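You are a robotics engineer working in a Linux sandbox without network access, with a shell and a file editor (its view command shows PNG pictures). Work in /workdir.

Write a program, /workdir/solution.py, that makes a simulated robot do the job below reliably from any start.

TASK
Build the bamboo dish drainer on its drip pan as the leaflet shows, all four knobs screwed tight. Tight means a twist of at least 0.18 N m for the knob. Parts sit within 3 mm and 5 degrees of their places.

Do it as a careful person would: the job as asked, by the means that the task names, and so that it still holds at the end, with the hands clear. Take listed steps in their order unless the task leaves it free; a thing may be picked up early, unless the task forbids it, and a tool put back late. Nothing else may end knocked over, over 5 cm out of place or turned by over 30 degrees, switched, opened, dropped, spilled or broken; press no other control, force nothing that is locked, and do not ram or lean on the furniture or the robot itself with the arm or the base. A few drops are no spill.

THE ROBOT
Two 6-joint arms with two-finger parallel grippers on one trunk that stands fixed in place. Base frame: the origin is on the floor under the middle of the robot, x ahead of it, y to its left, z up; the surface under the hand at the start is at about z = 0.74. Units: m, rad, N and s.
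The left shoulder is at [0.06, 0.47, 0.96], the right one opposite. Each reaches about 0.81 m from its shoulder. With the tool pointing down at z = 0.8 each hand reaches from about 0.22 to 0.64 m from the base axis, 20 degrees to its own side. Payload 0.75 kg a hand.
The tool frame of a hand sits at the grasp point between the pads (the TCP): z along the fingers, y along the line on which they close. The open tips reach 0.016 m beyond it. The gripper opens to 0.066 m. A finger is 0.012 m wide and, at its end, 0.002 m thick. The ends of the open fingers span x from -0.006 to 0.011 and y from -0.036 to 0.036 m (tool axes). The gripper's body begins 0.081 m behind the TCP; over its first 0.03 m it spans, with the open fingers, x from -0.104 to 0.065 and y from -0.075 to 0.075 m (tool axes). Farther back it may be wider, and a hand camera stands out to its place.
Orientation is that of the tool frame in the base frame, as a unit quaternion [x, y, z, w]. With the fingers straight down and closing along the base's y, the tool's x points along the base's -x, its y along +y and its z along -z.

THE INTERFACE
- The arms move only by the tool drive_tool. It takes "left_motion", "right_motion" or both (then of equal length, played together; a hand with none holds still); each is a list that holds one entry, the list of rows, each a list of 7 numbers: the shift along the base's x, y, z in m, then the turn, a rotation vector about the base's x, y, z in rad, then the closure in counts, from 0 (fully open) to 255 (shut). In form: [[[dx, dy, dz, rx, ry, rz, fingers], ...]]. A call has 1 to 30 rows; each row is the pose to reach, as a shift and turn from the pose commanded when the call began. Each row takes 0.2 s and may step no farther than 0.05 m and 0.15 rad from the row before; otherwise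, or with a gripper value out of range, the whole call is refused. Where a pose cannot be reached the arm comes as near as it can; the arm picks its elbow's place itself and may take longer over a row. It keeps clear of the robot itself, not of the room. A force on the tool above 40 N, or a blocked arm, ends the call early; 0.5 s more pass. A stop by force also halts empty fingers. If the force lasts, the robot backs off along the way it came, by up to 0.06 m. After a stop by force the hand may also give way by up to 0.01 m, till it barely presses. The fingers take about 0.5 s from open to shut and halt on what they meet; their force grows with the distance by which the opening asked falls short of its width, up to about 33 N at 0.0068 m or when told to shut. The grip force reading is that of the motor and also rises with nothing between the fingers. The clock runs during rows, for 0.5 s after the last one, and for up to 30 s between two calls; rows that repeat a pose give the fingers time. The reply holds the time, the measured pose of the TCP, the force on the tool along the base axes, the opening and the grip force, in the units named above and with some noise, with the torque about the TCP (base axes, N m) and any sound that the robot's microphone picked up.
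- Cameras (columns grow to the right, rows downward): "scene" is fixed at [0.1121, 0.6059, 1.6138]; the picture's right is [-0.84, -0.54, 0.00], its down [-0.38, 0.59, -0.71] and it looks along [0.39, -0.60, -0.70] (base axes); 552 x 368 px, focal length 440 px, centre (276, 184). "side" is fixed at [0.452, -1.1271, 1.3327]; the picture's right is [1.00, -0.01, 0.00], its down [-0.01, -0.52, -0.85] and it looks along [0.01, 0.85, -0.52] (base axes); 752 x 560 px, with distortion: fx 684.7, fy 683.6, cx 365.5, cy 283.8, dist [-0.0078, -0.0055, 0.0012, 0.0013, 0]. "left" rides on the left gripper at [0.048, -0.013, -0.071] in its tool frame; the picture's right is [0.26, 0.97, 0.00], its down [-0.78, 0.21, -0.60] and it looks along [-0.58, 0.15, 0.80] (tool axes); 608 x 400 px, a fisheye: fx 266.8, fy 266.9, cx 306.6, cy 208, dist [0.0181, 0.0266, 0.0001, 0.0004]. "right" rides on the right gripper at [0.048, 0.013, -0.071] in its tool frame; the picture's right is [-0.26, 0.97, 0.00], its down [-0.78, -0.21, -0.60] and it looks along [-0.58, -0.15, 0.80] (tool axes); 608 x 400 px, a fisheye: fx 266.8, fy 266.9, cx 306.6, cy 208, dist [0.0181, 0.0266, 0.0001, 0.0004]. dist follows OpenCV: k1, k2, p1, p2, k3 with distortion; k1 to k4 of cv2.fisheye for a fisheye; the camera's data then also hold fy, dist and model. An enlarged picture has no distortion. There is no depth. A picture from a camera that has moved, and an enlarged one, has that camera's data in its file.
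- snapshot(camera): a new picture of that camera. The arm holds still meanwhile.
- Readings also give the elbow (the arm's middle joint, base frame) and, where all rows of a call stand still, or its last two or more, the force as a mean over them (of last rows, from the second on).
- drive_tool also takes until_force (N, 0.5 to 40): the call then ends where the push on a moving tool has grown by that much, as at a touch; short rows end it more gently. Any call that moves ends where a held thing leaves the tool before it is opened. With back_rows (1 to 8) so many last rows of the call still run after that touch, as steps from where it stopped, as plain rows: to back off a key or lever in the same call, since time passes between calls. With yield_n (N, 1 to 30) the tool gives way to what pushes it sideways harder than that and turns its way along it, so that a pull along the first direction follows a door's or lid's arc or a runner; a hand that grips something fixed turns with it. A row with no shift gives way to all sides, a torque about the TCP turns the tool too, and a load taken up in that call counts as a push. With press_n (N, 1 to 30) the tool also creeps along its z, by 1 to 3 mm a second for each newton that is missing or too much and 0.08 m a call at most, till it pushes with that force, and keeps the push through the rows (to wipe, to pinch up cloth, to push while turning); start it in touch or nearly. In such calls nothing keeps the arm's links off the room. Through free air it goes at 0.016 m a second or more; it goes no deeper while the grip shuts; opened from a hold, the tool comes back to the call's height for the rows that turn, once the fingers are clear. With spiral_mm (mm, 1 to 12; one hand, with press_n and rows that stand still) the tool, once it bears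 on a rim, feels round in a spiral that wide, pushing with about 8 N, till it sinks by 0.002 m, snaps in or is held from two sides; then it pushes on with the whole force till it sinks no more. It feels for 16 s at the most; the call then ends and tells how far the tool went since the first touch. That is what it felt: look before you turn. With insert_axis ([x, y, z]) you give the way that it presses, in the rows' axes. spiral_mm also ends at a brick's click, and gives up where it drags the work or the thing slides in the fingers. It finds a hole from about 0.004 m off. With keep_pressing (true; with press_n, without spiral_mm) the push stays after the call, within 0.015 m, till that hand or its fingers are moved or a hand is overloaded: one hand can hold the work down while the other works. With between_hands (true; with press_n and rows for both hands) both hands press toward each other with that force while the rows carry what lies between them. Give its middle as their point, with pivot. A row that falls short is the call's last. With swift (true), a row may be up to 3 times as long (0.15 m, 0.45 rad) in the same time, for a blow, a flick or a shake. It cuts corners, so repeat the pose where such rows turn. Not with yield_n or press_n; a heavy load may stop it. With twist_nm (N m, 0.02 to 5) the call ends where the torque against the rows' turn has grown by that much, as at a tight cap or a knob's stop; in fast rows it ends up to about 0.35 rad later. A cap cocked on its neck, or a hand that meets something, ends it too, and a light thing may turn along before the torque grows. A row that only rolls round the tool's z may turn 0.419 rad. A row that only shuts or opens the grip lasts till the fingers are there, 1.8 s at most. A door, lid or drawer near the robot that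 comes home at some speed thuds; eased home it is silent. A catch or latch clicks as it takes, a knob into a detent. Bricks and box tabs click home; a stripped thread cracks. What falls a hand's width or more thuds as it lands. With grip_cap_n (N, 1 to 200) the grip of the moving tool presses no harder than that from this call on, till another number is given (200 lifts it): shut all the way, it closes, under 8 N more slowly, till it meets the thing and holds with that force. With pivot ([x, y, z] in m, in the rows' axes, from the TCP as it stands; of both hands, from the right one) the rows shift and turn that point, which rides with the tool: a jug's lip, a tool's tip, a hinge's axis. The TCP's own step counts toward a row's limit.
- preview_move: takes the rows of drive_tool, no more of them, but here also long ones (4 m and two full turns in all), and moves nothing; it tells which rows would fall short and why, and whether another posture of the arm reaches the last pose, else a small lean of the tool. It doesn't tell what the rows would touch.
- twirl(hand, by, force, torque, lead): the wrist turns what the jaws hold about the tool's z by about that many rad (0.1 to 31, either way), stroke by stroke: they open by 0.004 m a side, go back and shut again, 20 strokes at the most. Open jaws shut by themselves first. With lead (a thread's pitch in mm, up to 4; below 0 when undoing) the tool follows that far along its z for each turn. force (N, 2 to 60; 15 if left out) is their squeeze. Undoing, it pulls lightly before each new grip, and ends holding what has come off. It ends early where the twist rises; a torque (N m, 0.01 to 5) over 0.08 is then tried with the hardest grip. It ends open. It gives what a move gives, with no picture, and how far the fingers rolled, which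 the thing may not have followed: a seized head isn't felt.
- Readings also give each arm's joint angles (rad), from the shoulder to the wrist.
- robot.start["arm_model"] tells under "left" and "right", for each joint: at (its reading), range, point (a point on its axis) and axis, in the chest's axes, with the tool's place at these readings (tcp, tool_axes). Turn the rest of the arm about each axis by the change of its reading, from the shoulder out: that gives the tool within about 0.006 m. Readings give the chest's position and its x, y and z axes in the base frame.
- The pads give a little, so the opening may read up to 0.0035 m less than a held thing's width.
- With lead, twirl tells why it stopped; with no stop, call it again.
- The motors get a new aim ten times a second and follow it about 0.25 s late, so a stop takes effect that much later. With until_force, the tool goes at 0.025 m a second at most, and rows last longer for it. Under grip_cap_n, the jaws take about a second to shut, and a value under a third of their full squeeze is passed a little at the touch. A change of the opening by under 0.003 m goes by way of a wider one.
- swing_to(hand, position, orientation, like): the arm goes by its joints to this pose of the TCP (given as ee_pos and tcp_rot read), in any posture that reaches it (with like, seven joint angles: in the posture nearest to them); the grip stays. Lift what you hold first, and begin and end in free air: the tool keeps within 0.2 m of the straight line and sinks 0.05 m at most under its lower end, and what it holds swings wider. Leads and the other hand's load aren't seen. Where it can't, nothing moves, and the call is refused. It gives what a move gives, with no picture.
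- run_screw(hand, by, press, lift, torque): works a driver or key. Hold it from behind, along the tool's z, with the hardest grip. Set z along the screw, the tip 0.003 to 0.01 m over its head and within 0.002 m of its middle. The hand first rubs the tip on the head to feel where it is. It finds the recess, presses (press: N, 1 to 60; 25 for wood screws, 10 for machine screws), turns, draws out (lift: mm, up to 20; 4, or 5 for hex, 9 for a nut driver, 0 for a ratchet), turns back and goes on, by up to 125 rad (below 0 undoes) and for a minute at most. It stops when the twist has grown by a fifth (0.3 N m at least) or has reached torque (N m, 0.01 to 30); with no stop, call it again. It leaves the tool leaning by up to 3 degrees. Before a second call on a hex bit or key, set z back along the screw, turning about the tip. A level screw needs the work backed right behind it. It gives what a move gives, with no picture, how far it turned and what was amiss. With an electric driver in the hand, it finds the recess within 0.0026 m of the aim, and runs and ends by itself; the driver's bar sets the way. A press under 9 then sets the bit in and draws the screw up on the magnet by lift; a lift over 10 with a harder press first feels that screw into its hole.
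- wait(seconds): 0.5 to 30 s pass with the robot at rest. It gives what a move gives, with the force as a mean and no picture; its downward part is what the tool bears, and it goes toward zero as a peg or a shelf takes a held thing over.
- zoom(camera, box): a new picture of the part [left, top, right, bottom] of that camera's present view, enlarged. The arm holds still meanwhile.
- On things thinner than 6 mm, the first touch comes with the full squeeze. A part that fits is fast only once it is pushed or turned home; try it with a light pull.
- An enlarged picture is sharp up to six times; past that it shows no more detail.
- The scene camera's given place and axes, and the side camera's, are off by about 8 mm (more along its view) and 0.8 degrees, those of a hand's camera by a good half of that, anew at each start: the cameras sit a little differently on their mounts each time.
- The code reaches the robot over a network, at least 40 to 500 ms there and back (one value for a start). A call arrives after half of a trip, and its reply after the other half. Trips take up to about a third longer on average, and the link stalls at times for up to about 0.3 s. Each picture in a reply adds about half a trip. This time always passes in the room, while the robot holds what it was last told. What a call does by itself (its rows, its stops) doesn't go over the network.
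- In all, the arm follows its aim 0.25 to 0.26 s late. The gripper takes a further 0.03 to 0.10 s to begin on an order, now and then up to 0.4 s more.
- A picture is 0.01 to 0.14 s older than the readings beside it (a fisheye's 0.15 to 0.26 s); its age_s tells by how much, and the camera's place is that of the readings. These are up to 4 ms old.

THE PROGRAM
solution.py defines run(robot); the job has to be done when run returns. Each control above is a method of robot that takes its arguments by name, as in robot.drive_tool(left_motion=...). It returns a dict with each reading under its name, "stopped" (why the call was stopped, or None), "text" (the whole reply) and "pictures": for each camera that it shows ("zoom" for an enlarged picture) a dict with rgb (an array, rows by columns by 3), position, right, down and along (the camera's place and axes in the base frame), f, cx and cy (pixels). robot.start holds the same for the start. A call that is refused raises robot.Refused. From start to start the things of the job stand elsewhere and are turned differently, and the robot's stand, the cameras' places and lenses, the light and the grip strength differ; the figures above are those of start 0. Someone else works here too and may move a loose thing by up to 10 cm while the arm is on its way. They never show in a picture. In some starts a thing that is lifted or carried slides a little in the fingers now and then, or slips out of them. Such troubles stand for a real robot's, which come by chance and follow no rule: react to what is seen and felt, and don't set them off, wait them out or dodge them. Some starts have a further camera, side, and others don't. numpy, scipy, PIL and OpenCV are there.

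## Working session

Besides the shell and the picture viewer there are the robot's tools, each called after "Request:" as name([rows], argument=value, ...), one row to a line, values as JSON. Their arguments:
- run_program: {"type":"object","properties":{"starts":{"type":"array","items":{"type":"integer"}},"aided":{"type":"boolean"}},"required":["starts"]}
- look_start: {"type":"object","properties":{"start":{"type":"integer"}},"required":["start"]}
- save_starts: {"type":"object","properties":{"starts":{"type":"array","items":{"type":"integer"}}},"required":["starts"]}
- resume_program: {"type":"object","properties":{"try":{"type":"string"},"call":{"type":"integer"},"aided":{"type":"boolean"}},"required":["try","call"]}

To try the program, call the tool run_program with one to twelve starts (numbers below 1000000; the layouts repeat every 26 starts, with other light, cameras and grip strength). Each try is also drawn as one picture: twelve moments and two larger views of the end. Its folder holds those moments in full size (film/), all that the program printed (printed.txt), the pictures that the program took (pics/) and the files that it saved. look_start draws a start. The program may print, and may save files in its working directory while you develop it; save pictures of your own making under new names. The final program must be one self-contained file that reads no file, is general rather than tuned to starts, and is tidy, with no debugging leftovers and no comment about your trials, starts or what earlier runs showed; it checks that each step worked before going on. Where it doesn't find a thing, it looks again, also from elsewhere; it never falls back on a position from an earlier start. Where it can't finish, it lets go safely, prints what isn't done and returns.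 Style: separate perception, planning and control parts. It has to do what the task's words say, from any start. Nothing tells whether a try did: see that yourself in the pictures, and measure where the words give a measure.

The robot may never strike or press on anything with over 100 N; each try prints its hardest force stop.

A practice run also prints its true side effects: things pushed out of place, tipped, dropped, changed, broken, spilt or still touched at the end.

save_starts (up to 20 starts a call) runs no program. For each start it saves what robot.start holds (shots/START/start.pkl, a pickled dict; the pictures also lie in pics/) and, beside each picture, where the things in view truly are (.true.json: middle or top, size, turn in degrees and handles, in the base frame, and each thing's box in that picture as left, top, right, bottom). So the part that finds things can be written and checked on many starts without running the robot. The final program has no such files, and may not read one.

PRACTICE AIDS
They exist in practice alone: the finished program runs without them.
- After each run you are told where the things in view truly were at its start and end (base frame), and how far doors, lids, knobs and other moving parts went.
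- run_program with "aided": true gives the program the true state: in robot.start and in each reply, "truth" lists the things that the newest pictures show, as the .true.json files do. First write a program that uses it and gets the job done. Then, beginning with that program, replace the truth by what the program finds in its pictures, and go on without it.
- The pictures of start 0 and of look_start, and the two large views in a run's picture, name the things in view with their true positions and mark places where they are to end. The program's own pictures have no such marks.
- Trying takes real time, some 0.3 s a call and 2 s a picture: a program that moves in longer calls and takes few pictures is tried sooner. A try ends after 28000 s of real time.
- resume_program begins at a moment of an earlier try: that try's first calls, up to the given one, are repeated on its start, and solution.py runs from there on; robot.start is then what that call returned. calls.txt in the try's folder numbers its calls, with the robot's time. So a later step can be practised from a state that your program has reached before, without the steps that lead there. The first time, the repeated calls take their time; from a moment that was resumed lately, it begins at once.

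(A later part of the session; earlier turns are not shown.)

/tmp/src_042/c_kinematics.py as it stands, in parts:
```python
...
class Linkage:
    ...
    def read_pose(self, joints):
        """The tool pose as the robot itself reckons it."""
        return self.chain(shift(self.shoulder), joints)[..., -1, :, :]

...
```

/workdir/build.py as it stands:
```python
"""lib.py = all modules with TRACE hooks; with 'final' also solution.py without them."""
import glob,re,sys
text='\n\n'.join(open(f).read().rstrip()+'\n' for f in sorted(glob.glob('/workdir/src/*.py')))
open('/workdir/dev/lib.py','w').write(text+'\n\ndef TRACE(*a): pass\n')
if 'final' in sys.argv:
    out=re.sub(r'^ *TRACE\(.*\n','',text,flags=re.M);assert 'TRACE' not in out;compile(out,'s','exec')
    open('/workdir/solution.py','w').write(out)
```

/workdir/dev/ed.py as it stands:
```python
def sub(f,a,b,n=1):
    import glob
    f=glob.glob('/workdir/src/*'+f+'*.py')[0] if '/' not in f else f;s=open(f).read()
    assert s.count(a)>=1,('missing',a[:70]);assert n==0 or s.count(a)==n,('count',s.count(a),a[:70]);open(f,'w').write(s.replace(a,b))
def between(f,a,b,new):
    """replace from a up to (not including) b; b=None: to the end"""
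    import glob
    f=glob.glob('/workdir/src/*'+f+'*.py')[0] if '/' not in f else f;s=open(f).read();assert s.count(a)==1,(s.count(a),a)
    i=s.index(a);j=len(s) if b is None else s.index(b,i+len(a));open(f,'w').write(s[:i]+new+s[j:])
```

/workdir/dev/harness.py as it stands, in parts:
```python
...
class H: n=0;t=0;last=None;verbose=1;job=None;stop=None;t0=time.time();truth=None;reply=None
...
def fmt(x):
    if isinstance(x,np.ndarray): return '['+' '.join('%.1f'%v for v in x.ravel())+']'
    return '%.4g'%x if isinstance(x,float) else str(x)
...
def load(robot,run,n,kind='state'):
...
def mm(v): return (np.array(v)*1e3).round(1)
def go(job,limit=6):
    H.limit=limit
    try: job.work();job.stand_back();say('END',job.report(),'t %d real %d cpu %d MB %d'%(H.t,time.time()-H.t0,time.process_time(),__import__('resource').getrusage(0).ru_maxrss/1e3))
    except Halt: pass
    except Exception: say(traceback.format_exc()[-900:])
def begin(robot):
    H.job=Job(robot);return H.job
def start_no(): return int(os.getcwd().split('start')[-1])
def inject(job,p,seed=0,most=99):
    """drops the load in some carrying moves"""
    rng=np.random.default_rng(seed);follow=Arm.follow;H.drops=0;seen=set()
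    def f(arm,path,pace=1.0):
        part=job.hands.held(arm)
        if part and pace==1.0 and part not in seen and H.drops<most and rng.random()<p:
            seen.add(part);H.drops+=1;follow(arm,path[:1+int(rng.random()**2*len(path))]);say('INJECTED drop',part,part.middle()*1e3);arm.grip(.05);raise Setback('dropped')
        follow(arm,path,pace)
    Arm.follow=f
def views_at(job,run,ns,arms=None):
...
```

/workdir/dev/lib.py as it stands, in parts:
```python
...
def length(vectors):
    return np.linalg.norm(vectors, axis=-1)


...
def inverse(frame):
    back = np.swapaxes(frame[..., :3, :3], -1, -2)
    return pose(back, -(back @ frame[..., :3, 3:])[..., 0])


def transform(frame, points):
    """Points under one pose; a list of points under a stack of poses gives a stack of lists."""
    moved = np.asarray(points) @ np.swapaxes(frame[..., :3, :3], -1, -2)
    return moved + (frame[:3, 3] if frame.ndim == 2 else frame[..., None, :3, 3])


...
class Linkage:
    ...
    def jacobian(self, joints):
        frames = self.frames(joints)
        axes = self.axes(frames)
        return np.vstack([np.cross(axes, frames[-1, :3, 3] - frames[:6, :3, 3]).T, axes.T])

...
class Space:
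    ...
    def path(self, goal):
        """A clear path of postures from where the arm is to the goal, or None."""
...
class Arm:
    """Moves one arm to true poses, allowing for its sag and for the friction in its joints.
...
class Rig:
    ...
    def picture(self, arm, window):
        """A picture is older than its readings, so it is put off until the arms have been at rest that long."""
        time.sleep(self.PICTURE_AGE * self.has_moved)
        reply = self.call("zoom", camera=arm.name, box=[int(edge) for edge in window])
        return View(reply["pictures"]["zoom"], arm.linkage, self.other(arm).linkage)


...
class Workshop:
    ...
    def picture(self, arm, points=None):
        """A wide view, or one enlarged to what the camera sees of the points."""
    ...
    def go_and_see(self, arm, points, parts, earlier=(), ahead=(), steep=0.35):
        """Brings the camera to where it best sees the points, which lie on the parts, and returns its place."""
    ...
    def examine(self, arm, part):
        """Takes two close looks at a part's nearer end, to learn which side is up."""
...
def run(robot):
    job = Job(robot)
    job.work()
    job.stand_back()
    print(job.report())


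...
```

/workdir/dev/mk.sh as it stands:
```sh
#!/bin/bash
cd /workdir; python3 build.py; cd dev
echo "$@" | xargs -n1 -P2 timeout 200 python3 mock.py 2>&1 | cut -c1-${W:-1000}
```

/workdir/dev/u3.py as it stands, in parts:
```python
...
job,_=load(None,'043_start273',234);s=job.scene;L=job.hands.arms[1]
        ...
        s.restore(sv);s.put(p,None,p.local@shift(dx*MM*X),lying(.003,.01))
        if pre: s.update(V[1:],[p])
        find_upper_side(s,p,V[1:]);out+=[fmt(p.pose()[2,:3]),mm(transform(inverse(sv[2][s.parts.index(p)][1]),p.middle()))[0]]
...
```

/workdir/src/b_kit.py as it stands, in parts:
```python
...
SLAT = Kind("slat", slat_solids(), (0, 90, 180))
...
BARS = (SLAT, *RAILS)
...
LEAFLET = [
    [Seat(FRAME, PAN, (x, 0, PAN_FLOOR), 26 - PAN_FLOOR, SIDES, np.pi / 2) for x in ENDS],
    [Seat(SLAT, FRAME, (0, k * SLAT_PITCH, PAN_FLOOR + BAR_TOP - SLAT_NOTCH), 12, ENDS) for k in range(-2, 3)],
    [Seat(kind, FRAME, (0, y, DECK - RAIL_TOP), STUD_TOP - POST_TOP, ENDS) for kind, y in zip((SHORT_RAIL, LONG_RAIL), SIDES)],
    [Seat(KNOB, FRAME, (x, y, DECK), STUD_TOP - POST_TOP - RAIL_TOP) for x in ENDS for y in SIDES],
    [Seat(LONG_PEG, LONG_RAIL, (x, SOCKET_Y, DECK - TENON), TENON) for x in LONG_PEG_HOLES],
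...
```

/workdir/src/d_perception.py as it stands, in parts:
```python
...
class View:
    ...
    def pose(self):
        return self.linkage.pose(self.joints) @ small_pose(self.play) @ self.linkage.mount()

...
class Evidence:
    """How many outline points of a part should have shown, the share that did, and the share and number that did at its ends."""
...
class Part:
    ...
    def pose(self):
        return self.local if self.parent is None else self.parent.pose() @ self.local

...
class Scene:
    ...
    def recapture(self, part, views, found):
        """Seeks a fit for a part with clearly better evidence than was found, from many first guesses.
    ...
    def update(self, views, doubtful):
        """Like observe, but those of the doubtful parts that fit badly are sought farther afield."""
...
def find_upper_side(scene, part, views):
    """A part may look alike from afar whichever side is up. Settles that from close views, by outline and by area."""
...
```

View /workdir/pics/m1.png

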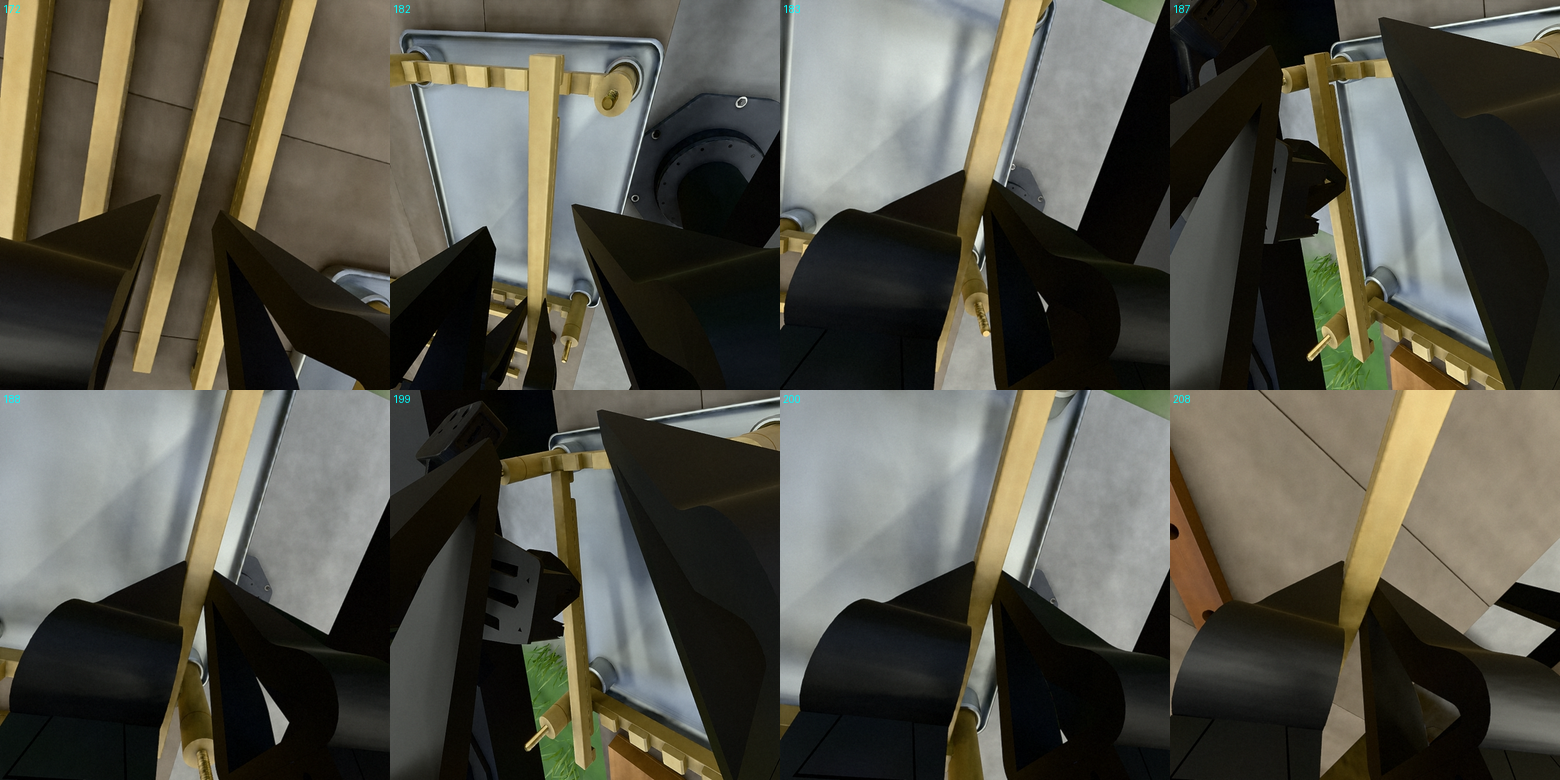

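```bash
cd /workdir/dev && python3 - <<'E'
from ed import *
between('h_work','    def examine(self',None,'''    def examine(self, arm, part):
        """Takes two close looks at a part's nearer end, to learn which side is up. A look along a bar would tell little."""
        reach = max(part.kind.high[0] - 0.018, 0) * X
        ends = transform(part.pose(), part.kind.middle + [reach, -reach])
        near, far = sorted(ends, key=lambda end: length(end - arm.linkage.shoulder))
        eyes, views = [far] if part.kind in BARS else [], []
        for _ in range(2):
            eyes.append(self.go_and_see(arm, near[None], [part], eyes, steep=0.5))
            views.append(self.picture(arm, near[None]))
        if part.kind in BARS:
            self.scene.recapture(part, views, Evidence())
        find_upper_side(self.scene, part, views)
''')
E
cd .. && python3 build.py && cd dev && sed -i 's/if pre: s.update(V\[1:\],\[p\])/if pre: s.recapture(p,V[1:],Evidence())/' u3.py && python3 u3.py | tail -6
cat > u4.py <<'E'
import sys; sys.path.insert(0,'/workdir/dev')
from harness import *
import re
lib.TRACE=lambda *a:None
tot=0
for d in sorted(glob.glob('/workdir/runs/04[13]_*')):
    name='';rec=set();run=d.split('/')[-1]
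    for l in open(d+'/log.txt'):
        if ' OP ' in l: name=l.split()[3]
        m=re.match(r'\[(\d+)\] +recapture (slat|four|three)',l)
        if m: rec.add(int(m[1]))
        tot+='sighted' in l and name=='slat'
    for n in sorted(rec):
        job,(arms,doubtful)=load(None,run,n,'look');s=job.scene
        p=next(q for q in doubtful if q.kind in BARS);l=p.local
        V=views_at(job,run,range(n-len(arms)+1,n+1),arms);e=s.update(V,doubtful)[p]
        print(run[-3:],n,p,'held' if p.parent in s.linkages else 'seat' if p.seat else 'table','moved %.1f'%((inverse(l)@p.local)[0,3]*1e3),'%d/%.2f ends %.2f %.1f'%astuple(e))
print(tot)
E
python3 u4.py
```

```text
-30 ['[0.0 -0.0 -1.0]', np.float64(-27.1), '[0.0 0.0 1.0]', np.float64(-0.3)]
-20 ['[0.0 -0.0 -1.0]', np.float64(-19.7), '[0.0 0.0 1.0]', np.float64(-0.2)]
-10 ['[0.0 -0.0 -1.0]', np.float64(-9.7), '[0.0 0.0 1.0]', np.float64(-0.2)]
10 ['[0.0 0.0 1.0]', np.float64(2.9), '[0.0 0.0 1.0]', np.float64(0.1)]
20 ['[0.0 -0.0 -1.0]', np.float64(20.3), '[0.0 0.0 1.0]', np.float64(0.2)]
30 ['[0.0 -0.0 -1.0]', np.float64(30.0), '[0.0 0.0 1.0]', np.float64(0.1)]
176 69 three-peg rail held moved 1.1 175/0.66 ends 0.42 13.4
176 460 four-peg rail held moved 0.2 250/0.60 ends 0.27 7.5
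176 479 four-peg rail held moved -0.3 172/0.57 ends 0.15 2.3
181 87 slat held moved 0.2 109/0.72 ends 0.38 0.0
181 92 slat table moved 0.0 142/0.76 ends 0.34 0.0
181 237 slat held moved -0.4 217/0.76 ends 0.26 0.8
181 245 slat held moved 44.3 188/0.84 ends 0.79 13.7
181 307 slat held moved 0.6 197/0.92 ends 0.90 11.4
210 192 slat held moved 1.3 104/0.92 ends 1.00 2.2
213 42 three-peg rail held moved -1.0 184/0.49 ends 0.39 11.3
213 376 slat held moved -0.2 244/0.83 ends 0.29 3.6
215 62 slat table moved -0.7 146/1.00 ends 1.00 0.0
215 233 slat held moved -0.2 117/0.78 ends 0.80 1.9
216 42 three-peg rail held moved 1.4 185/0.67 ends 0.38 12.6
216 196 slat held moved 0.5 134/0.94 ends 0.89 1.7
216 408 four-peg rail held moved -1.3 450/0.67 ends 0.41 38.0
218 42 three-peg rail held moved 0.5 179/0.62 ends 0.46 14.5
218 381 four-peg rail table moved 0.2 236/0.74 ends 0.59 22.2
218 384 four-peg rail table moved -52.3 237/0.99 ends 0.98 36.2
222 402 four-peg rail held moved 0.3 449/0.59 ends 0.39 42.8
223 44 three-peg rail held moved 0.4 210/0.71 ends 0.41 11.9
224 45 three-peg rail held moved -1.1 224/0.60 ends 0.31 9.9
224 178 slat held moved -0.6 141/0.73 ends 0.18 1.3
224 420 four-peg rail held moved -0.4 468/0.60 ends 0.38 42.1
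278 82 three-peg rail held moved 0.0 182/0.23 ends 0.06 1.4
278 284 slat held moved -1.8 161/0.84 ends 0.25 1.1
278 296 slat held moved 12.9 162/0.93 ends 1.00 7.9
278 305 slat held moved 9.6 166/0.93 ends 0.33 0.0
266
```

```bash
cd /workdir && awk '$1>=439 && $1<=466' runs/043_start278/moves.txt | cut -c1-170; python3 - <<'E'
import glob,re,numpy as np
R=[]
for f in sorted(glob.glob('/workdir/runs/041*/log.txt')):
    name='';k=0
    for l in open(f):
        if ' OP leg' in l: name=l.split()[3];k=0
        if 'SAVED lined' in l: k+=1
        if 'seated' in l and k: R.append((name,k));k=0
import collections
for n in dict.fromkeys(r[0] for r in R): print(n,sorted(collections.Counter(k for m,k in R if m==n).items()))
E
```

```text
439 l 30 [-39.4 -184.6 101.4 246.1 -102.2 -2559.2] 255 [491.1 48.3 915.8] [-8.8, 8.1, -2.4] [-0.01, -0.11, 0.01] 0.0112
440 l 6 [-7.1 -31.2 -46.6 -55.4 147.4 539.3] 255 [483.0 16.4 870.6] [-8.3, 8.5, -0.7] [-0.02, -0.1, 0.02] 0.0112
441 r 7 [86.3 7.4 69.7 -58.6 -511.8 530.8] 135 [334.1 -5.0 960.2] [2.5, 5.9, -1.9] [-0.08, 0.04, -0.18] 0.0317
444 l 4 [-0.4 0.3 -45.0 13.5 -11.2 3.0] 255 [482.2 18.1 822.6] [5.3, -4.7, -0.4] [0.06, 0.12, 0.0] 0.0112
445 r 14 [176.0 -191.0 -78.7 42.9 885.6 473.0] 135 [508.5 -198.9 890.5] [-7.1, -2.1, 0.7] [-0.07, -0.11, -0.1] 0.0317
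448 l 2 [2.8 -2.0 2.1 -10.2 38.7 5.1] 255 [483.7 14.4 827.6] [-8.4, 8.5, 0.2] [-0.03, -0.16, 0.01] 0.0112
449 l 2 [-0.5 1.0 -4.0 0.0 0.0 -0.0] 255 [481.6 16.4 813.7] [7.3, -7.6, -0.7] [0.11, 0.04, -0.01] 0.0112
450 l 2 [1.4 -0.6 3.3 0.0 -0.0 -0.0] 255 [483.2 15.3 822.6] [-6.6, 7.0, -0.7] [-0.07, -0.1, -0.01] 0.0112
451 l 2 [-3.0 -1.5 -9.7 -0.0 -0.0 -0.0] 255 [482.2 16.5 808.3] [9.0, -8.8, 0.7] [0.24, 0.06, -0.05] 0.0112
452 l 2 [1.2 -1.2 -1.3 0.0 0.0 -0.0] 255 [483.9 14.9 814.2] [-9.4, 7.2, -0.3] [-0.07, -0.14, 0.0] 0.0112
455 l 3 [1.4 2.5 24.1 -19.6 -14.8 -0.3] 255 [482.9 17.2 821.8] [8.6, -9.2, -1.7] [0.11, 0.03, 0.0] 0.0112
456 r 14 [-178.3 195.2 77.2 -40.8 -872.8 -469.0] 135 [332.7 -3.6 960.4] [2.3, 4.8, -1.2] [-0.08, 0.04, -0.11] 0.0317
459 l 2 [-1.9 -2.4 -0.4 9.5 -23.2 -2.7] 255 [482.1 16.3 821.2] [9.4, -8.0, -2.2] [0.05, 0.1, -0.03] 0.0112
460 l 2 [0.0 -0.1 -2.8 0.0 0.0 -0.0] 255 [483.0 15.5 821.9] [8.8, -7.7, -0.9] [0.05, 0.13, 0.0] 0.0112
461 l 2 [-0.4 0.3 -0.8 0.0 0.0 0.0] 255 [482.7 15.7 820.1] [10.0, -9.1, -1.4] [0.07, 0.14, 0.02] 0.0112
462 l 2 [-0.6 0.4 -8.2 0.0 0.0 -0.0] 255 [481.6 16.6 811.1] [10.1, -10.3, -1.3] [0.12, 0.09, -0.05] 0.0112
463 l 2 [0.8 1.0 -8.5 0.0 0.0 0.0] 255 [482.0 16.8 806.8] [5.9, -5.8, -0.3] [0.09, 0.04, -0.02] 0.0112
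464 l 2 [-1.5 -0.8 -9.3 0.0 0.0 0.0] 255 [482.5 16.2 803.6] [6.9, -5.9, 2.7] [0.23, 0.1, -0.04] 0.0112
end [(1, 18), (2, 6)]
slat [(1, 46), (2, 10), (3, 4)]
three-peg [(1, 12)]
four-peg [(1, 10), (2, 2)]
knob [(1, 48), (2, 1)]
long [(1, 45), (2, 3)]
short [(1, 34), (2, 2)]
```

```bash
cd /workdir && cmp solution.py dev/solution_042.py && echo "solution.py = tested build"; cd dev && cat > u5.py <<'E'
import sys; sys.path.insert(0,'/workdir/dev')
from harness import *
job,_=load(None,'043_start278',447);L=job.scene.linkages[1]
for run,ns in (('043_start278',(443,447,454,458,466)),('042_start278',(411,415,426,431,441,445,458,463,472,477,484,489,494,501,505,516,520,527,531,543,547,558,586,590,599))):
    for n in ns:
        v=views_at(job,run,(n,),[job.hands.arms[1]])[0]
        print(run[:3],n,fmt(L.read_pose(v.joints)[:3,3]*1e3),(v.joints).round(3))
E
python3 u5.py; sed -n 1,60p ../src/c_kinematics.py
```

```text
solution.py = tested build
043 443 [484.0 16.2 870.5] [-0.769  1.061  0.472 -0.16   1.46  -2.335]
043 447 [482.6 19.0 822.2] [-0.773  1.059  0.635 -0.145  1.304 -2.323]
043 454 [484.9 15.2 814.3] [-0.765  1.138  0.506 -0.174  1.374 -2.325]
043 458 [483.9 17.9 823.0] [-0.76   1.102  0.55  -0.184  1.365 -2.316]
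043 466 [483.6 16.7 803.6] [-0.77   1.085  0.649 -0.162  1.257 -2.314]
042 411 [476.1 4.0 876.0] [-0.742  0.872  0.868 -0.356  1.119  0.902]
042 415 [478.8 3.4 825.2] [-0.752  0.95   0.88  -0.325  1.04   0.889]
042 426 [478.1 1.8 816.6] [-0.753  0.946  0.923 -0.343  0.982  0.934]
042 431 [477.2 4.3 832.1] [-0.754  0.926  0.905 -0.321  1.032  0.89 ]
042 441 [477.8 2.2 805.7] [-0.753  0.959  0.936 -0.348  0.956  0.923]
042 445 [470.3 8.9 832.5] [-0.765  0.876  0.996 -0.298  0.975  0.875]
042 458 [475.0 3.1 810.2] [-0.761  0.946  0.942 -0.323  0.968  0.884]
042 463 [473.0 1.6 838.6] [-0.771  0.95   0.822 -0.27   1.125  0.789]
042 472 [474.6 6.0 810.2] [-0.769  0.911  1.01  -0.295  0.901  0.878]
042 477 [477.6 -3.5 844.0] [-0.792  0.946  0.809 -0.2    1.1    0.723]
042 484 [476.3 2.9 818.2] [-0.765  0.929  0.946 -0.302  0.966  0.86 ]
042 489 [475.3 6.4 868.3] [-0.764  0.832  0.963 -0.282  1.017  0.839]
042 494 [478.1 4.2 833.0] [-0.758  0.907  0.939 -0.311  0.991  0.872]
042 501 [475.2 4.6 805.6] [-0.762  0.933  0.986 -0.321  0.917  0.889]
042 505 [467.9 9.2 831.5] [-0.771  0.891  0.964 -0.278  1.019  0.822]
042 516 [468.8 8.4 819.1] [-0.774  0.883  1.029 -0.282  0.922  0.85 ]
042 520 [471.7 6.3 839.3] [-0.759  0.885  0.959 -0.318  1.01   0.855]
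042 527 [472.6 7.2 805.7] [-0.76   0.936  0.974 -0.319  0.951  0.874]
042 531 [467.1 6.4 832.0] [-0.788  0.92   0.894 -0.22   1.081  0.746]
042 543 [474.6 5.7 814.4] [-0.75   0.942  0.936 -0.349  0.995  0.871]
042 547 [472.2 11.5 826.3] [-0.752  0.941  0.884 -0.306  1.095  0.834]
042 558 [471.5 9.2 806.2] [-0.761  0.929  0.983 -0.313  0.954  0.872]
042 586 [468.2 8.4 873.8] [-0.798  0.99   0.601 -0.152  1.391  0.716]
042 590 [477.0 5.5 826.1] [-0.802  1.097  0.546 -0.121  1.347  0.694]
042 599 [471.3 5.8 805.1] [-0.812  1.055  0.7   -0.111  1.214  0.714]
# ======================================================================================
# The robot's kinematics
# ======================================================================================

UPPER_ARM, FOREARM, WRIST_TO_TOOL = np.array([0.06, 0.0, 0.3]), 0.3, 0.1997
FINGER_TIP, FINGER_MIDDLE, FULL_OPENING = 0.016, 0.0025, 0.066
JOINT_LOW = np.array([-2.0, -1.2, 0.5, -1.9, 0.3, -2.9])
JOINT_HIGH = np.array([2.0, 1.17, 2.7, 1.9, 2.1, 2.9])
CAMERA_MOUNTS = {
    "left": pose(rotation([-0.5438, -0.4183, 1.2639]), [0.0479, -0.0127, -0.0715]),
    "right": pose(rotation([-0.4479, -0.5825, 1.7596]), [0.0480, 0.0127, -0.0708]),
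}
FINGER = Solid(box((-2, 7), (0, 2), (16,)) + box((-25, 30), (3, 24), (-42,)) + box((-17, 22), (4, 25), (-75,)), "robot")
HAND = [Solid(corners, "robot") for corners in (
    box((-20, 22), (-75, 75), (-97, -74)), box((20, 65), (-24, 24), (-96, -73)),
    box((-118, -40), (-25, 25), (-138, -95)), box((-40, 25), (-27, 27), (-222, -86)))]
LINK = Solid(box((-28, 28), (-32, 32), (-20, 320)), "robot")


class Linkage:
    """An arm's geometry, with the errors of its readings as far as they have been learnt.

    The errors are six joint offsets, a twist of the shoulder and a twist of the camera's mount.
    """

    SPREAD = np.r_[0.015, 0.02, 0.02, 0.04, 0.04, 0.06, [0.004] * 3, 0.004, 0.004, 1e-4, [0.005] * 3, [0.006] * 3]

    def __init__(self, name, shoulder):
        self.name, self.shoulder = name, np.array(shoulder)
        self.side = np.sign(shoulder[1])
        self.errors = np.zeros(18)
        self.slots = None
        self.joints, self.gap = np.zeros(6), FULL_OPENING

    @staticmethod
    def chain(base, joints):
        """The frames of the six joints and of the tool, for a posture or a stack of them."""
        turns = rotation(np.array([Z, Y, Y, Z, Y, Z]) * joints[..., None])
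        links = np.moveaxis(pose(turns, [0 * Z, 0 * Z, UPPER_ARM, FOREARM * Z, 0 * Z, 0 * Z]), -3, 0)
        return np.stack(list(itertools.accumulate([base, *links, shift(WRIST_TO_TOOL * Z)], np.matmul))[1:], -3)

    @staticmethod
    def axes(frames):
        return frames[np.arange(6), :3, [2, 1, 1, 2, 1, 2]]

    @staticmethod
    def angles(base, tools):
        """Joint angles, elbow up, for a tool pose or a stack of them; beyond reach the elbow is straight."""
        local = inverse(base) @ tools
        wrist = local[..., :3, 3] - WRIST_TO_TOOL * local[..., :3, 2]
        upper, crook = length(UPPER_ARM), np.arctan2(UPPER_ARM[0], UPPER_ARM[2])
        bend = np.arccos(np.clip((length(wrist) ** 2 - upper ** 2 - FOREARM ** 2) / (2 * upper * FOREARM), -1, 1))
        waist = np.arctan2(wrist[..., 1], wrist[..., 0])
        lean = (np.arctan2(length(wrist[..., :2]), wrist[..., 2])
                - np.arctan2(FOREARM * np.sin(bend), upper + FOREARM * np.cos(bend)))
        cw, sw, cp, sp = np.cos(waist), np.sin(waist), np.cos(lean + bend), np.sin(lean + bend)
        forearm = np.stack([cw * cp, sw * cp, -sp, -sw, cw, 0 * cw, cw * sp, sw * sp, cp], -1)
        m = forearm.reshape(waist.shape + (3, 3)) @ local[..., :3, :3]
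        return np.stack([waist, lean - crook, bend + crook, np.arctan2(m[..., 1, 2], m[..., 0, 2]),
                         np.arccos(np.clip(m[..., 2, 2], -1, 1)), np.arctan2(m[..., 2, 1], -m[..., 2, 0])], -1)
```

```bash
cd /workdir/dev && cat > u6.py <<'E'
import sys; sys.path.insert(0,'/workdir/dev')
from harness import *
job,_=load(None,'043_start278',447);L=job.scene.linkages[1];LAG=Arm.LAG
rng=np.random.default_rng(0)
def setup(q):
    J=L.jacobian(q);return np.linalg.inv(J)[:,:3],J[:3]
def f(step,s0,A,B):
    s=s0+step@A.T;return (s-np.clip(s,-LAG,LAG))@B.T
def old(w,s0,A,B):
    step=np.zeros(3)
    for _ in range(40): step+=.6*(w-f(step,s0,A,B))
    return step
def slow(w,s0,A,B):
    step=np.zeros(3)
    for _ in range(150): step+=.2*(w-f(step,s0,A,B))
    return step
for q3,q2 in ((.5,1.13),(.63,1.06),(.75,1.0),(.9,.95),(1.2,.7),(1.6,.4)):
    q=np.array([-.77,q2,q3,-.15,2.99-q2-q3,-2.3]);A,B=setup(q);out=[]
    for solver in (old,slow):
        R=[];N=[]
        for i in range(300):
            s0=LAG*rng.choice([-1,1],6);w=np.r_[rng.normal(0,.001,2),rng.choice([-.001,-.006])]
            st=solver(w,s0,A,B);R.append(length(f(st,s0,A,B)-w));N.append(length(f(st+rng.normal(0,1e-4,3),s0,A,B)-w))
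        out.append(mm(np.percentile(R,(50,90,99))))
    print(q3,*out)
E
python3 u6.py; grep -n "def strain" -A22 ../src/*.py | cut -d- -f3- | cut -c1-150
```

```text
0.5 [0.  0.  1.4] [0.  0.  0.1]
0.63 [0.  0.  1.2] [0.  0.  0.1]
0.75 [0.  0.  0.1] [0.  0.  0.1]
0.9 [0.  0.  0.1] [0.  0.  0.1]
1.2 [0.  0.  0.1] [0.  0.  0.1]
1.6 [0.  0.  0.1] [0. 0. 0.]
../src/f_grasps.py:90:def strain(linkage, tools, allowance=0.0):
    """A cost for working at these tool poses, which grows near the joints' limits and is infinite out of reach."""
    costs = np.full(tools.shape[:-2], np.inf)
    near = length(tools[..., :3, 3] - WRIST_TO_TOOL * tools[..., :3, 2] - linkage.shoulder) < 0.61
    near &= tools[..., 2, 2] < 0.1
    slack = np.minimum(linkage.slack(tools[near]), linkage.slack(shift(APPROACH * Z) @ tools[near]))
    costs[near] = np.where(slack > -allowance, 0.6 * np.exp(-np.maximum(slack, 0) / 0.12), np.inf)
    return costs


def grasp_costs(linkage, relief, frames, grasps, lenient=False):
    """The cost of each grasp and spin on a part in each of the poses, infinite where it can't be made."""
    tools = frames[:, None, None] @ grasps.tools
    costs = strain(linkage, tools, 0.045 * lenient)
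    for width in np.unique(grasps.widths):
        chosen = np.isfinite(costs) & (grasps.widths == width)[:, None]
        costs[chosen] += np.where(hand_is_clear(relief, tools[chosen], width, 0.0025 * lenient), 0, np.inf)
    return costs + grasps.costs[:, None] / 2


def unfit_to_seat(kind, grasps):
    """A finger under a part would hook it as the hand rises, and a knob's seat must be in reach of an upright hand."""
    tools = grasps.tools[:, 0]
```

```bash
cd /workdir && python3 build.py && sed -i 's/def inject(job,p,seed=0,most=99):/def inject(job,p,seed=0,most=99,kinds=None):/; s/if part and pace==1.0 and part not in seen/if part and (kinds is None or part.kind in kinds) and pace==1.0 and part not in seen/' dev/harness.py && cat > solution.py <<'E'
import sys; sys.path.insert(0,'/workdir/dev')
from harness import *
def run(robot):
    job=begin(robot);inject(job,.6,start_no(),3,(SLAT,))
    H.stop=lambda n,e: n=='step' and (job.home_yaw is not None and job.step() is LEAFLET[2] or H.n>800)
    go(job,20)
E
cd dev && W=90 timeout 500 ./mk.sh 2 3 | tail -4; cd ..; head -3 solution.py
```

```text
2 calls 467 pics 222 t 927 cpu 46 DONE  knob:R1/0>(0.40,-0.35,74) slat:L2/12>(0.46,0.30,-1
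3 calls 498 pics 228 t 997 cpu 52 DONE  slat:L2/12>(0.52,0.28,-179) knob:R1/0>(0.57,-0.39,
import sys; sys.path.insert(0,'/workdir/dev')
from harness import *
def run(robot):
```

Request:
run_program(starts=[273,278,181,213,284,263], aided=true)

```text
start 273: the program ran to its end; ended at 723 s after 370 calls; force stops 0; side effects: none; picture: runs/044_start273/film.png
truly, at the start (base frame, m): drip pan middle [0.532, -0.15, 0.753], turned -95.0 degrees; end frame middle [0.546, -0.396, 0.75], turned -90.0 degrees; end frame middle [0.601, -0.571, 0.75], turned -79.0 degrees; slat middle [0.506, 0.026, 0.748], turned 1.0 degrees; slat middle [0.519, 0.063, 0.748], turned -2.0 degrees; slat middle [0.461, 0.112, 0.748], turned -1.0 degrees; slat middle [0.52, 0.153, 0.748], turned -2.0 degrees; slat middle [0.509, 0.212, 0.748], turned -3.0 degrees; four-peg rail middle [0.542, 0.355, 0.747], turned 50.0 degrees; long peg middle [0.348, -0.404, 0.803], turned -94.0 degrees; long peg middle [0.345, -0.446, 0.803], turned -94.0 degrees; long peg middle [0.343, -0.488, 0.803], turned -94.0 degrees; long peg middle [0.34, -0.53, 0.803], turned -94.0 degrees; three-peg rail middle [0.362, -0.132, 0.747], turned -90.0 degrees; short peg middle [0.305, -0.423, 0.786], turned -94.0 degrees; short peg middle [0.302, -0.464, 0.786], turned -94.0 degrees
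truly, at the end (base frame, m): drip pan middle [0.385, -0.077, 0.753], turned -81.0 degrees; end frame middle [0.403, -0.191, 0.8], turned 99.0 degrees; end frame middle [0.367, 0.037, 0.8], turned 99.0 degrees; slat middle [0.326, -0.086, 0.793], turned -81.0 degrees; slat middle [0.444, -0.068, 0.793], turned 99.0 degrees; slat middle [0.384, -0.077, 0.793], turned -81.0 degrees; slat middle [0.355, -0.082, 0.793], turned -81.0 degrees; slat middle [0.415, -0.073, 0.793], turned 99.0 degrees; four-peg rail middle [0.542, 0.355, 0.747], turned 50.0 degrees; long peg middle [0.348, -0.404, 0.803], turned -94.0 degrees; long peg middle [0.345, -0.446, 0.803], turned -94.0 degrees; long peg middle [0.343, -0.488, 0.803], turned -94.0 degrees; long peg middle [0.34, -0.53, 0.803], turned -94.0 degrees; three-peg rail middle [0.514, -0.476, 0.747], turned 179.0 degrees; short peg middle [0.305, -0.423, 0.786], turned -94.0 degrees; short peg middle [0.302, -0.464, 0.786], turned -94.0 degrees

start 278: the program ran to its end; ended at 1077 s after 679 calls; force stops 0; side effects: none; picture: runs/044_start278/film.png
truly, at the start (base frame, m): drip pan middle [0.546, -0.16, 0.753], turned -90.0 degrees; end frame middle [0.584, -0.399, 0.75], turned -90.0 degrees; end frame middle [0.59, -0.568, 0.75], turned -79.0 degrees; slat middle [0.621, 0.029, 0.748], turned -4.0 degrees; slat middle [0.579, 0.072, 0.748], turned -1.0 degrees; slat middle [0.595, 0.114, 0.748], turned 4.0 degrees; slat middle [0.559, 0.163, 0.748], turned 1.0 degrees; slat middle [0.559, 0.211, 0.748], turned -6.0 degrees; four-peg rail middle [0.69, 0.317, 0.747], turned -7.0 degrees; long peg middle [0.441, -0.427, 0.803], turned -98.0 degrees; long peg middle [0.436,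 -0.468, 0.803], turned -98.0 degrees; long peg middle [0.43, -0.51, 0.803], turned -98.0 degrees; long peg middle [0.425, -0.552, 0.803], turned -98.0 degrees; three-peg rail middle [0.408, -0.15, 0.747], turned -90.0 degrees; short peg middle [0.397, -0.442, 0.786], turned -98.0 degrees; short peg middle [0.391, -0.484, 0.786], turned -98.0 degrees
truly, at the end (base frame, m): drip pan middle [0.418, 0.001, 0.753], turned -90.0 degrees; end frame middle [0.417, 0.116, 0.8], turned 90.0 degrees; end frame middle [0.418, -0.114, 0.8], turned 90.0 degrees; slat middle [0.387, 0.001, 0.793], turned 90.0 degrees; slat middle [0.477, 0.002, 0.793], turned -90.0 degrees; slat middle [0.448, 0.001, 0.793], turned -90.0 degrees; slat middle [0.357, 0.001, 0.793], turned -90.0 degrees; slat middle [0.417, 0.001, 0.793], turned -90.0 degrees; four-peg rail middle [0.69, 0.317, 0.747], turned -7.0 degrees; long peg middle [0.441, -0.427, 0.803], turned -98.0 degrees; long peg middle [0.436, -0.468, 0.803], turned -98.0 degrees; long peg middle [0.43, -0.51, 0.803], turned -98.0 degrees; long peg middle [0.425, -0.552, 0.803], turned -98.0 degrees; three-peg rail middle [0.472, -0.665, 0.747], turned -32.0 degrees; short peg middle [0.397, -0.442, 0.786], turned -98.0 degrees; short peg middle [0.391, -0.484, 0.786], turned -98.0 degrees

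start 181: the program ran to its end; ended at 826 s after 484 calls; force stops 0; side effects: none; picture: runs/044_start181/film.png
truly, at the start (base frame, m): drip pan middle [0.534, -0.255, 0.753], turned -85.0 degrees; end frame middle [0.534, -0.487, 0.75], turned -95.0 degrees; end frame middle [0.584, -0.672, 0.75], turned -97.0 degrees; slat middle [0.517, -0.078, 0.748], turned 2.0 degrees; slat middle [0.515, -0.028, 0.748], turned 4.0 degrees; slat middle [0.441, 0.024, 0.748], turned -1.0 degrees; slat middle [0.501, 0.059, 0.748], turned 1.0 degrees; slat middle [0.502, 0.092, 0.748], turned 0.0 degrees; four-peg rail middle [0.509, 0.138, 0.747], turned 1.0 degrees; long peg middle [0.369, -0.474, 0.803], turned -86.0 degrees; long peg middle [0.372, -0.516, 0.803], turned -86.0 degrees; long peg middle [0.375, -0.558, 0.803], turned -86.0 degrees; long peg middle [0.378, -0.6, 0.803], turned -86.0 degrees; three-peg rail middle [0.344, -0.293, 0.747], turned 78.0 degrees; short peg middle [0.329, -0.498, 0.786], turned -86.0 degrees; short peg middle [0.332, -0.54, 0.786], turned -86.0 degrees
truly, at the end (base frame, m): drip pan middle [0.365, -0.04, 0.753], turned -92.0 degrees; end frame middle [0.369, 0.075, 0.8], turned 88.0 degrees; end frame middle [0.361, -0.155, 0.8], turned 88.0 degrees; slat middle [0.306, -0.038, 0.793], turned -92.0 degrees; slat middle [0.425, -0.042, 0.793], turned -92.0 degrees; slat middle [0.366, -0.04, 0.793], turned -92.0 degrees; slat middle [0.396, -0.041, 0.793], turned -92.0 degrees; slat middle [0.335, -0.039, 0.793], turned -92.0 degrees; four-peg rail middle [0.509, 0.138, 0.747], turned 1.0 degrees; long peg middle [0.369, -0.474, 0.803], turned -86.0 degrees; long peg middle [0.372, -0.516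, 0.803], turned -86.0 degrees; long peg middle [0.375, -0.558, 0.803], turned -86.0 degrees; long peg middle [0.378, -0.6, 0.803], turned -86.0 degrees; three-peg rail middle [0.455, -0.61, 0.747], turned 51.0 degrees; short peg middle [0.329, -0.498, 0.786], turned -86.0 degrees; short peg middle [0.332, -0.54, 0.786], turned -86.0 degrees

start 213: the program ran to its end; ended at 747 s after 460 calls; force stops 0; side effects: none; picture: runs/044_start213/film.png
truly, at the start (base frame, m): drip pan middle [0.582, -0.092, 0.753], turned 174.0 degrees; end frame middle [0.588, -0.308, 0.75], turned -92.0 degrees; end frame middle [0.569, -0.495, 0.75], turned -61.0 degrees; slat middle [0.552, 0.102, 0.748], turned 170.0 degrees; slat middle [0.326, -0.051, 0.748], turned -90.0 degrees; slat middle [0.494, 0.162, 0.748], turned 0.0 degrees; slat middle [0.506, 0.205, 0.748], turned 1.0 degrees; slat middle [0.55, 0.246, 0.748], turned 0.0 degrees; four-peg rail middle [0.685, 0.337, 0.747], turned 13.0 degrees; long peg middle [0.415, -0.338, 0.803], turned -88.0 degrees; long peg middle [0.417, -0.379, 0.803], turned -88.0 degrees; long peg middle [0.418, -0.421, 0.803], turned -88.0 degrees; long peg middle [0.42, -0.463, 0.803], turned -88.0 degrees; three-peg rail middle [0.374, -0.162, 0.747], turned 85.0 degrees; short peg middle [0.374, -0.36, 0.786], turned -88.0 degrees; short peg middle [0.375, -0.402, 0.786], turned -88.0 degrees
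truly, at the end (base frame, m): drip pan middle [0.46, -0.045, 0.753], turned 158.0 degrees; end frame middle [0.353, -0.002, 0.8], turned -22.0 degrees; end frame middle [0.567, -0.088, 0.8], turned -22.0 degrees; slat middle [0.438, -0.1, 0.793], turned 158.0 degrees; slat middle [0.483, 0.01, 0.793], turned -22.0 degrees; slat middle [0.45, -0.073, 0.793], turned 158.0 degrees; slat middle [0.461, -0.045, 0.793], turned -22.0 degrees; slat middle [0.472, -0.017, 0.793], turned -22.0 degrees; four-peg rail middle [0.685, 0.337, 0.747], turned 13.0 degrees; long peg middle [0.415, -0.338, 0.803], turned -88.0 degrees; long peg middle [0.417, -0.379, 0.803], turned -88.0 degrees; long peg middle [0.418, -0.421, 0.803], turned -88.0 degrees; long peg middle [0.42, -0.463, 0.803], turned -88.0 degrees; three-peg rail middle [0.447, -0.591, 0.747], turned -28.0 degrees; short peg middle [0.374, -0.36, 0.786], turned -88.0 degrees; short peg middle [0.375, -0.402, 0.786], turned -88.0 degrees

start 284: the program ran to its end; ended at 1545 s after 801 calls; force stops 0; side effects: none; picture: runs/044_start284/film.png
truly, at the start (base frame, m): drip pan middle [0.63, -0.058, 0.753], turned -93.0 degrees; end frame middle [0.615, -0.283, 0.75], turned -89.0 degrees; end frame middle [0.713, -0.434, 0.75], turned -83.0 degrees; slat middle [0.612, 0.139, 0.748], turned -1.0 degrees; slat middle [0.619, 0.18, 0.748], turned -2.0 degrees; slat middle [0.605, 0.219, 0.748], turned 1.0 degrees; slat middle [0.666, 0.262, 0.748], turned 178.0 degrees; slat middle [0.594, 0.296, 0.748], turned -1.0 degrees; four-peg rail middle [0.598, 0.335, 0.747], turned -1.0 degrees; long peg middle [0.458, -0.255, 0.803], turned -84.0 degrees; long peg middle [0.462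, -0.296, 0.803], turned -84.0 degrees; long peg middle [0.466, -0.338, 0.803], turned -84.0 degrees; long peg middle [0.47, -0.38, 0.803], turned -84.0 degrees; three-peg rail middle [0.434, -0.019, 0.747], turned 110.0 degrees; short peg middle [0.418, -0.28, 0.786], turned -84.0 degrees; short peg middle [0.422, -0.321, 0.786], turned -84.0 degrees
truly, at the end (base frame, m): drip pan middle [0.455, -0.045, 0.753], turned -85.0 degrees; end frame middle [0.444, 0.069, 0.8], turned 95.0 degrees; end frame middle [0.464, -0.16, 0.8], turned 95.0 degrees; slat middle [0.453, -0.045, 0.793], turned 95.0 degrees; slat middle [0.484, -0.044, 0.793], turned -85.0 degrees; slat middle [0.394, -0.05, 0.793], turned -85.0 degrees; slat middle [0.424, -0.048, 0.793], turned 95.0 degrees; slat middle [0.514, -0.04, 0.793], turned 95.0 degrees; four-peg rail middle [0.598, 0.336, 0.747], turned -1.0 degrees; long peg middle [0.458, -0.255, 0.803], turned -84.0 degrees; long peg middle [0.462, -0.296, 0.803], turned -84.0 degrees; long peg middle [0.466, -0.338, 0.803], turned -84.0 degrees; long peg middle [0.47, -0.38, 0.803], turned -84.0 degrees; three-peg rail middle [0.555, -0.427, 0.747], turned 68.0 degrees; short peg middle [0.418, -0.28, 0.786], turned -84.0 degrees; short peg middle [0.422, -0.321, 0.786], turned -84.0 degrees

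start 263: the program ran to its end; ended at 1106 s after 673 calls; force stops 0; side effects: none; picture: runs/044_start263/film.png
truly, at the start (base frame, m): drip pan middle [0.561, -0.089, 0.753], turned -87.0 degrees; end frame middle [0.595, -0.334, 0.75], turned -81.0 degrees; end frame middle [0.613, -0.491, 0.75], turned -86.0 degrees; slat middle [0.536, 0.083, 0.748], turned 1.0 degrees; slat middle [0.582, 0.122, 0.748], turned 3.0 degrees; slat middle [0.55, 0.162, 0.748], turned 0.0 degrees; slat middle [0.629, 0.207, 0.748], turned -3.0 degrees; slat middle [0.55, 0.246, 0.748], turned 0.0 degrees; four-peg rail middle [0.611, 0.433, 0.747], turned 178.0 degrees; long peg middle [0.419, -0.317, 0.803], turned -77.0 degrees; long peg middle [0.428, -0.358, 0.803], turned -77.0 degrees; long peg middle [0.438, -0.399, 0.803], turned -77.0 degrees; long peg middle [0.447, -0.44, 0.803], turned -77.0 degrees; three-peg rail middle [0.398, -0.085, 0.747], turned -90.0 degrees; short peg middle [0.383, -0.347, 0.786], turned -77.0 degrees; short peg middle [0.392, -0.388, 0.786], turned -77.0 degrees
truly, at the end (base frame, m): drip pan middle [0.418, -0.029, 0.753], turned -86.0 degrees; end frame middle [0.41, 0.086, 0.8], turned 94.0 degrees; end frame middle [0.426, -0.143, 0.8], turned 94.0 degrees; slat middle [0.538, 0.155, 0.748], turned 1.0 degrees; slat middle [0.418, -0.029, 0.793], turned -86.0 degrees; slat middle [0.552, 0.167, 0.748], turned 1.0 degrees; slat middle [0.388, -0.031, 0.793], turned -86.0 degrees; slat middle [0.358, -0.033, 0.793], turned -86.0 degrees; four-peg rail middle [0.611, 0.433, 0.747], turned 178.0 degrees; long peg middle [0.419, -0.317, 0.803], turned -77.0 degrees; long peg middle [0.428, -0.358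, 0.803], turned -77.0 degrees; long peg middle [0.438, -0.399, 0.803], turned -77.0 degrees; long peg middle [0.447, -0.44, 0.803], turned -77.0 degrees; three-peg rail middle [0.477, -0.567, 0.747], turned -28.0 degrees; short peg middle [0.383, -0.347, 0.786], turned -77.0 degrees; short peg middle [0.392, -0.388, 0.786], turned -77.0 degrees
```

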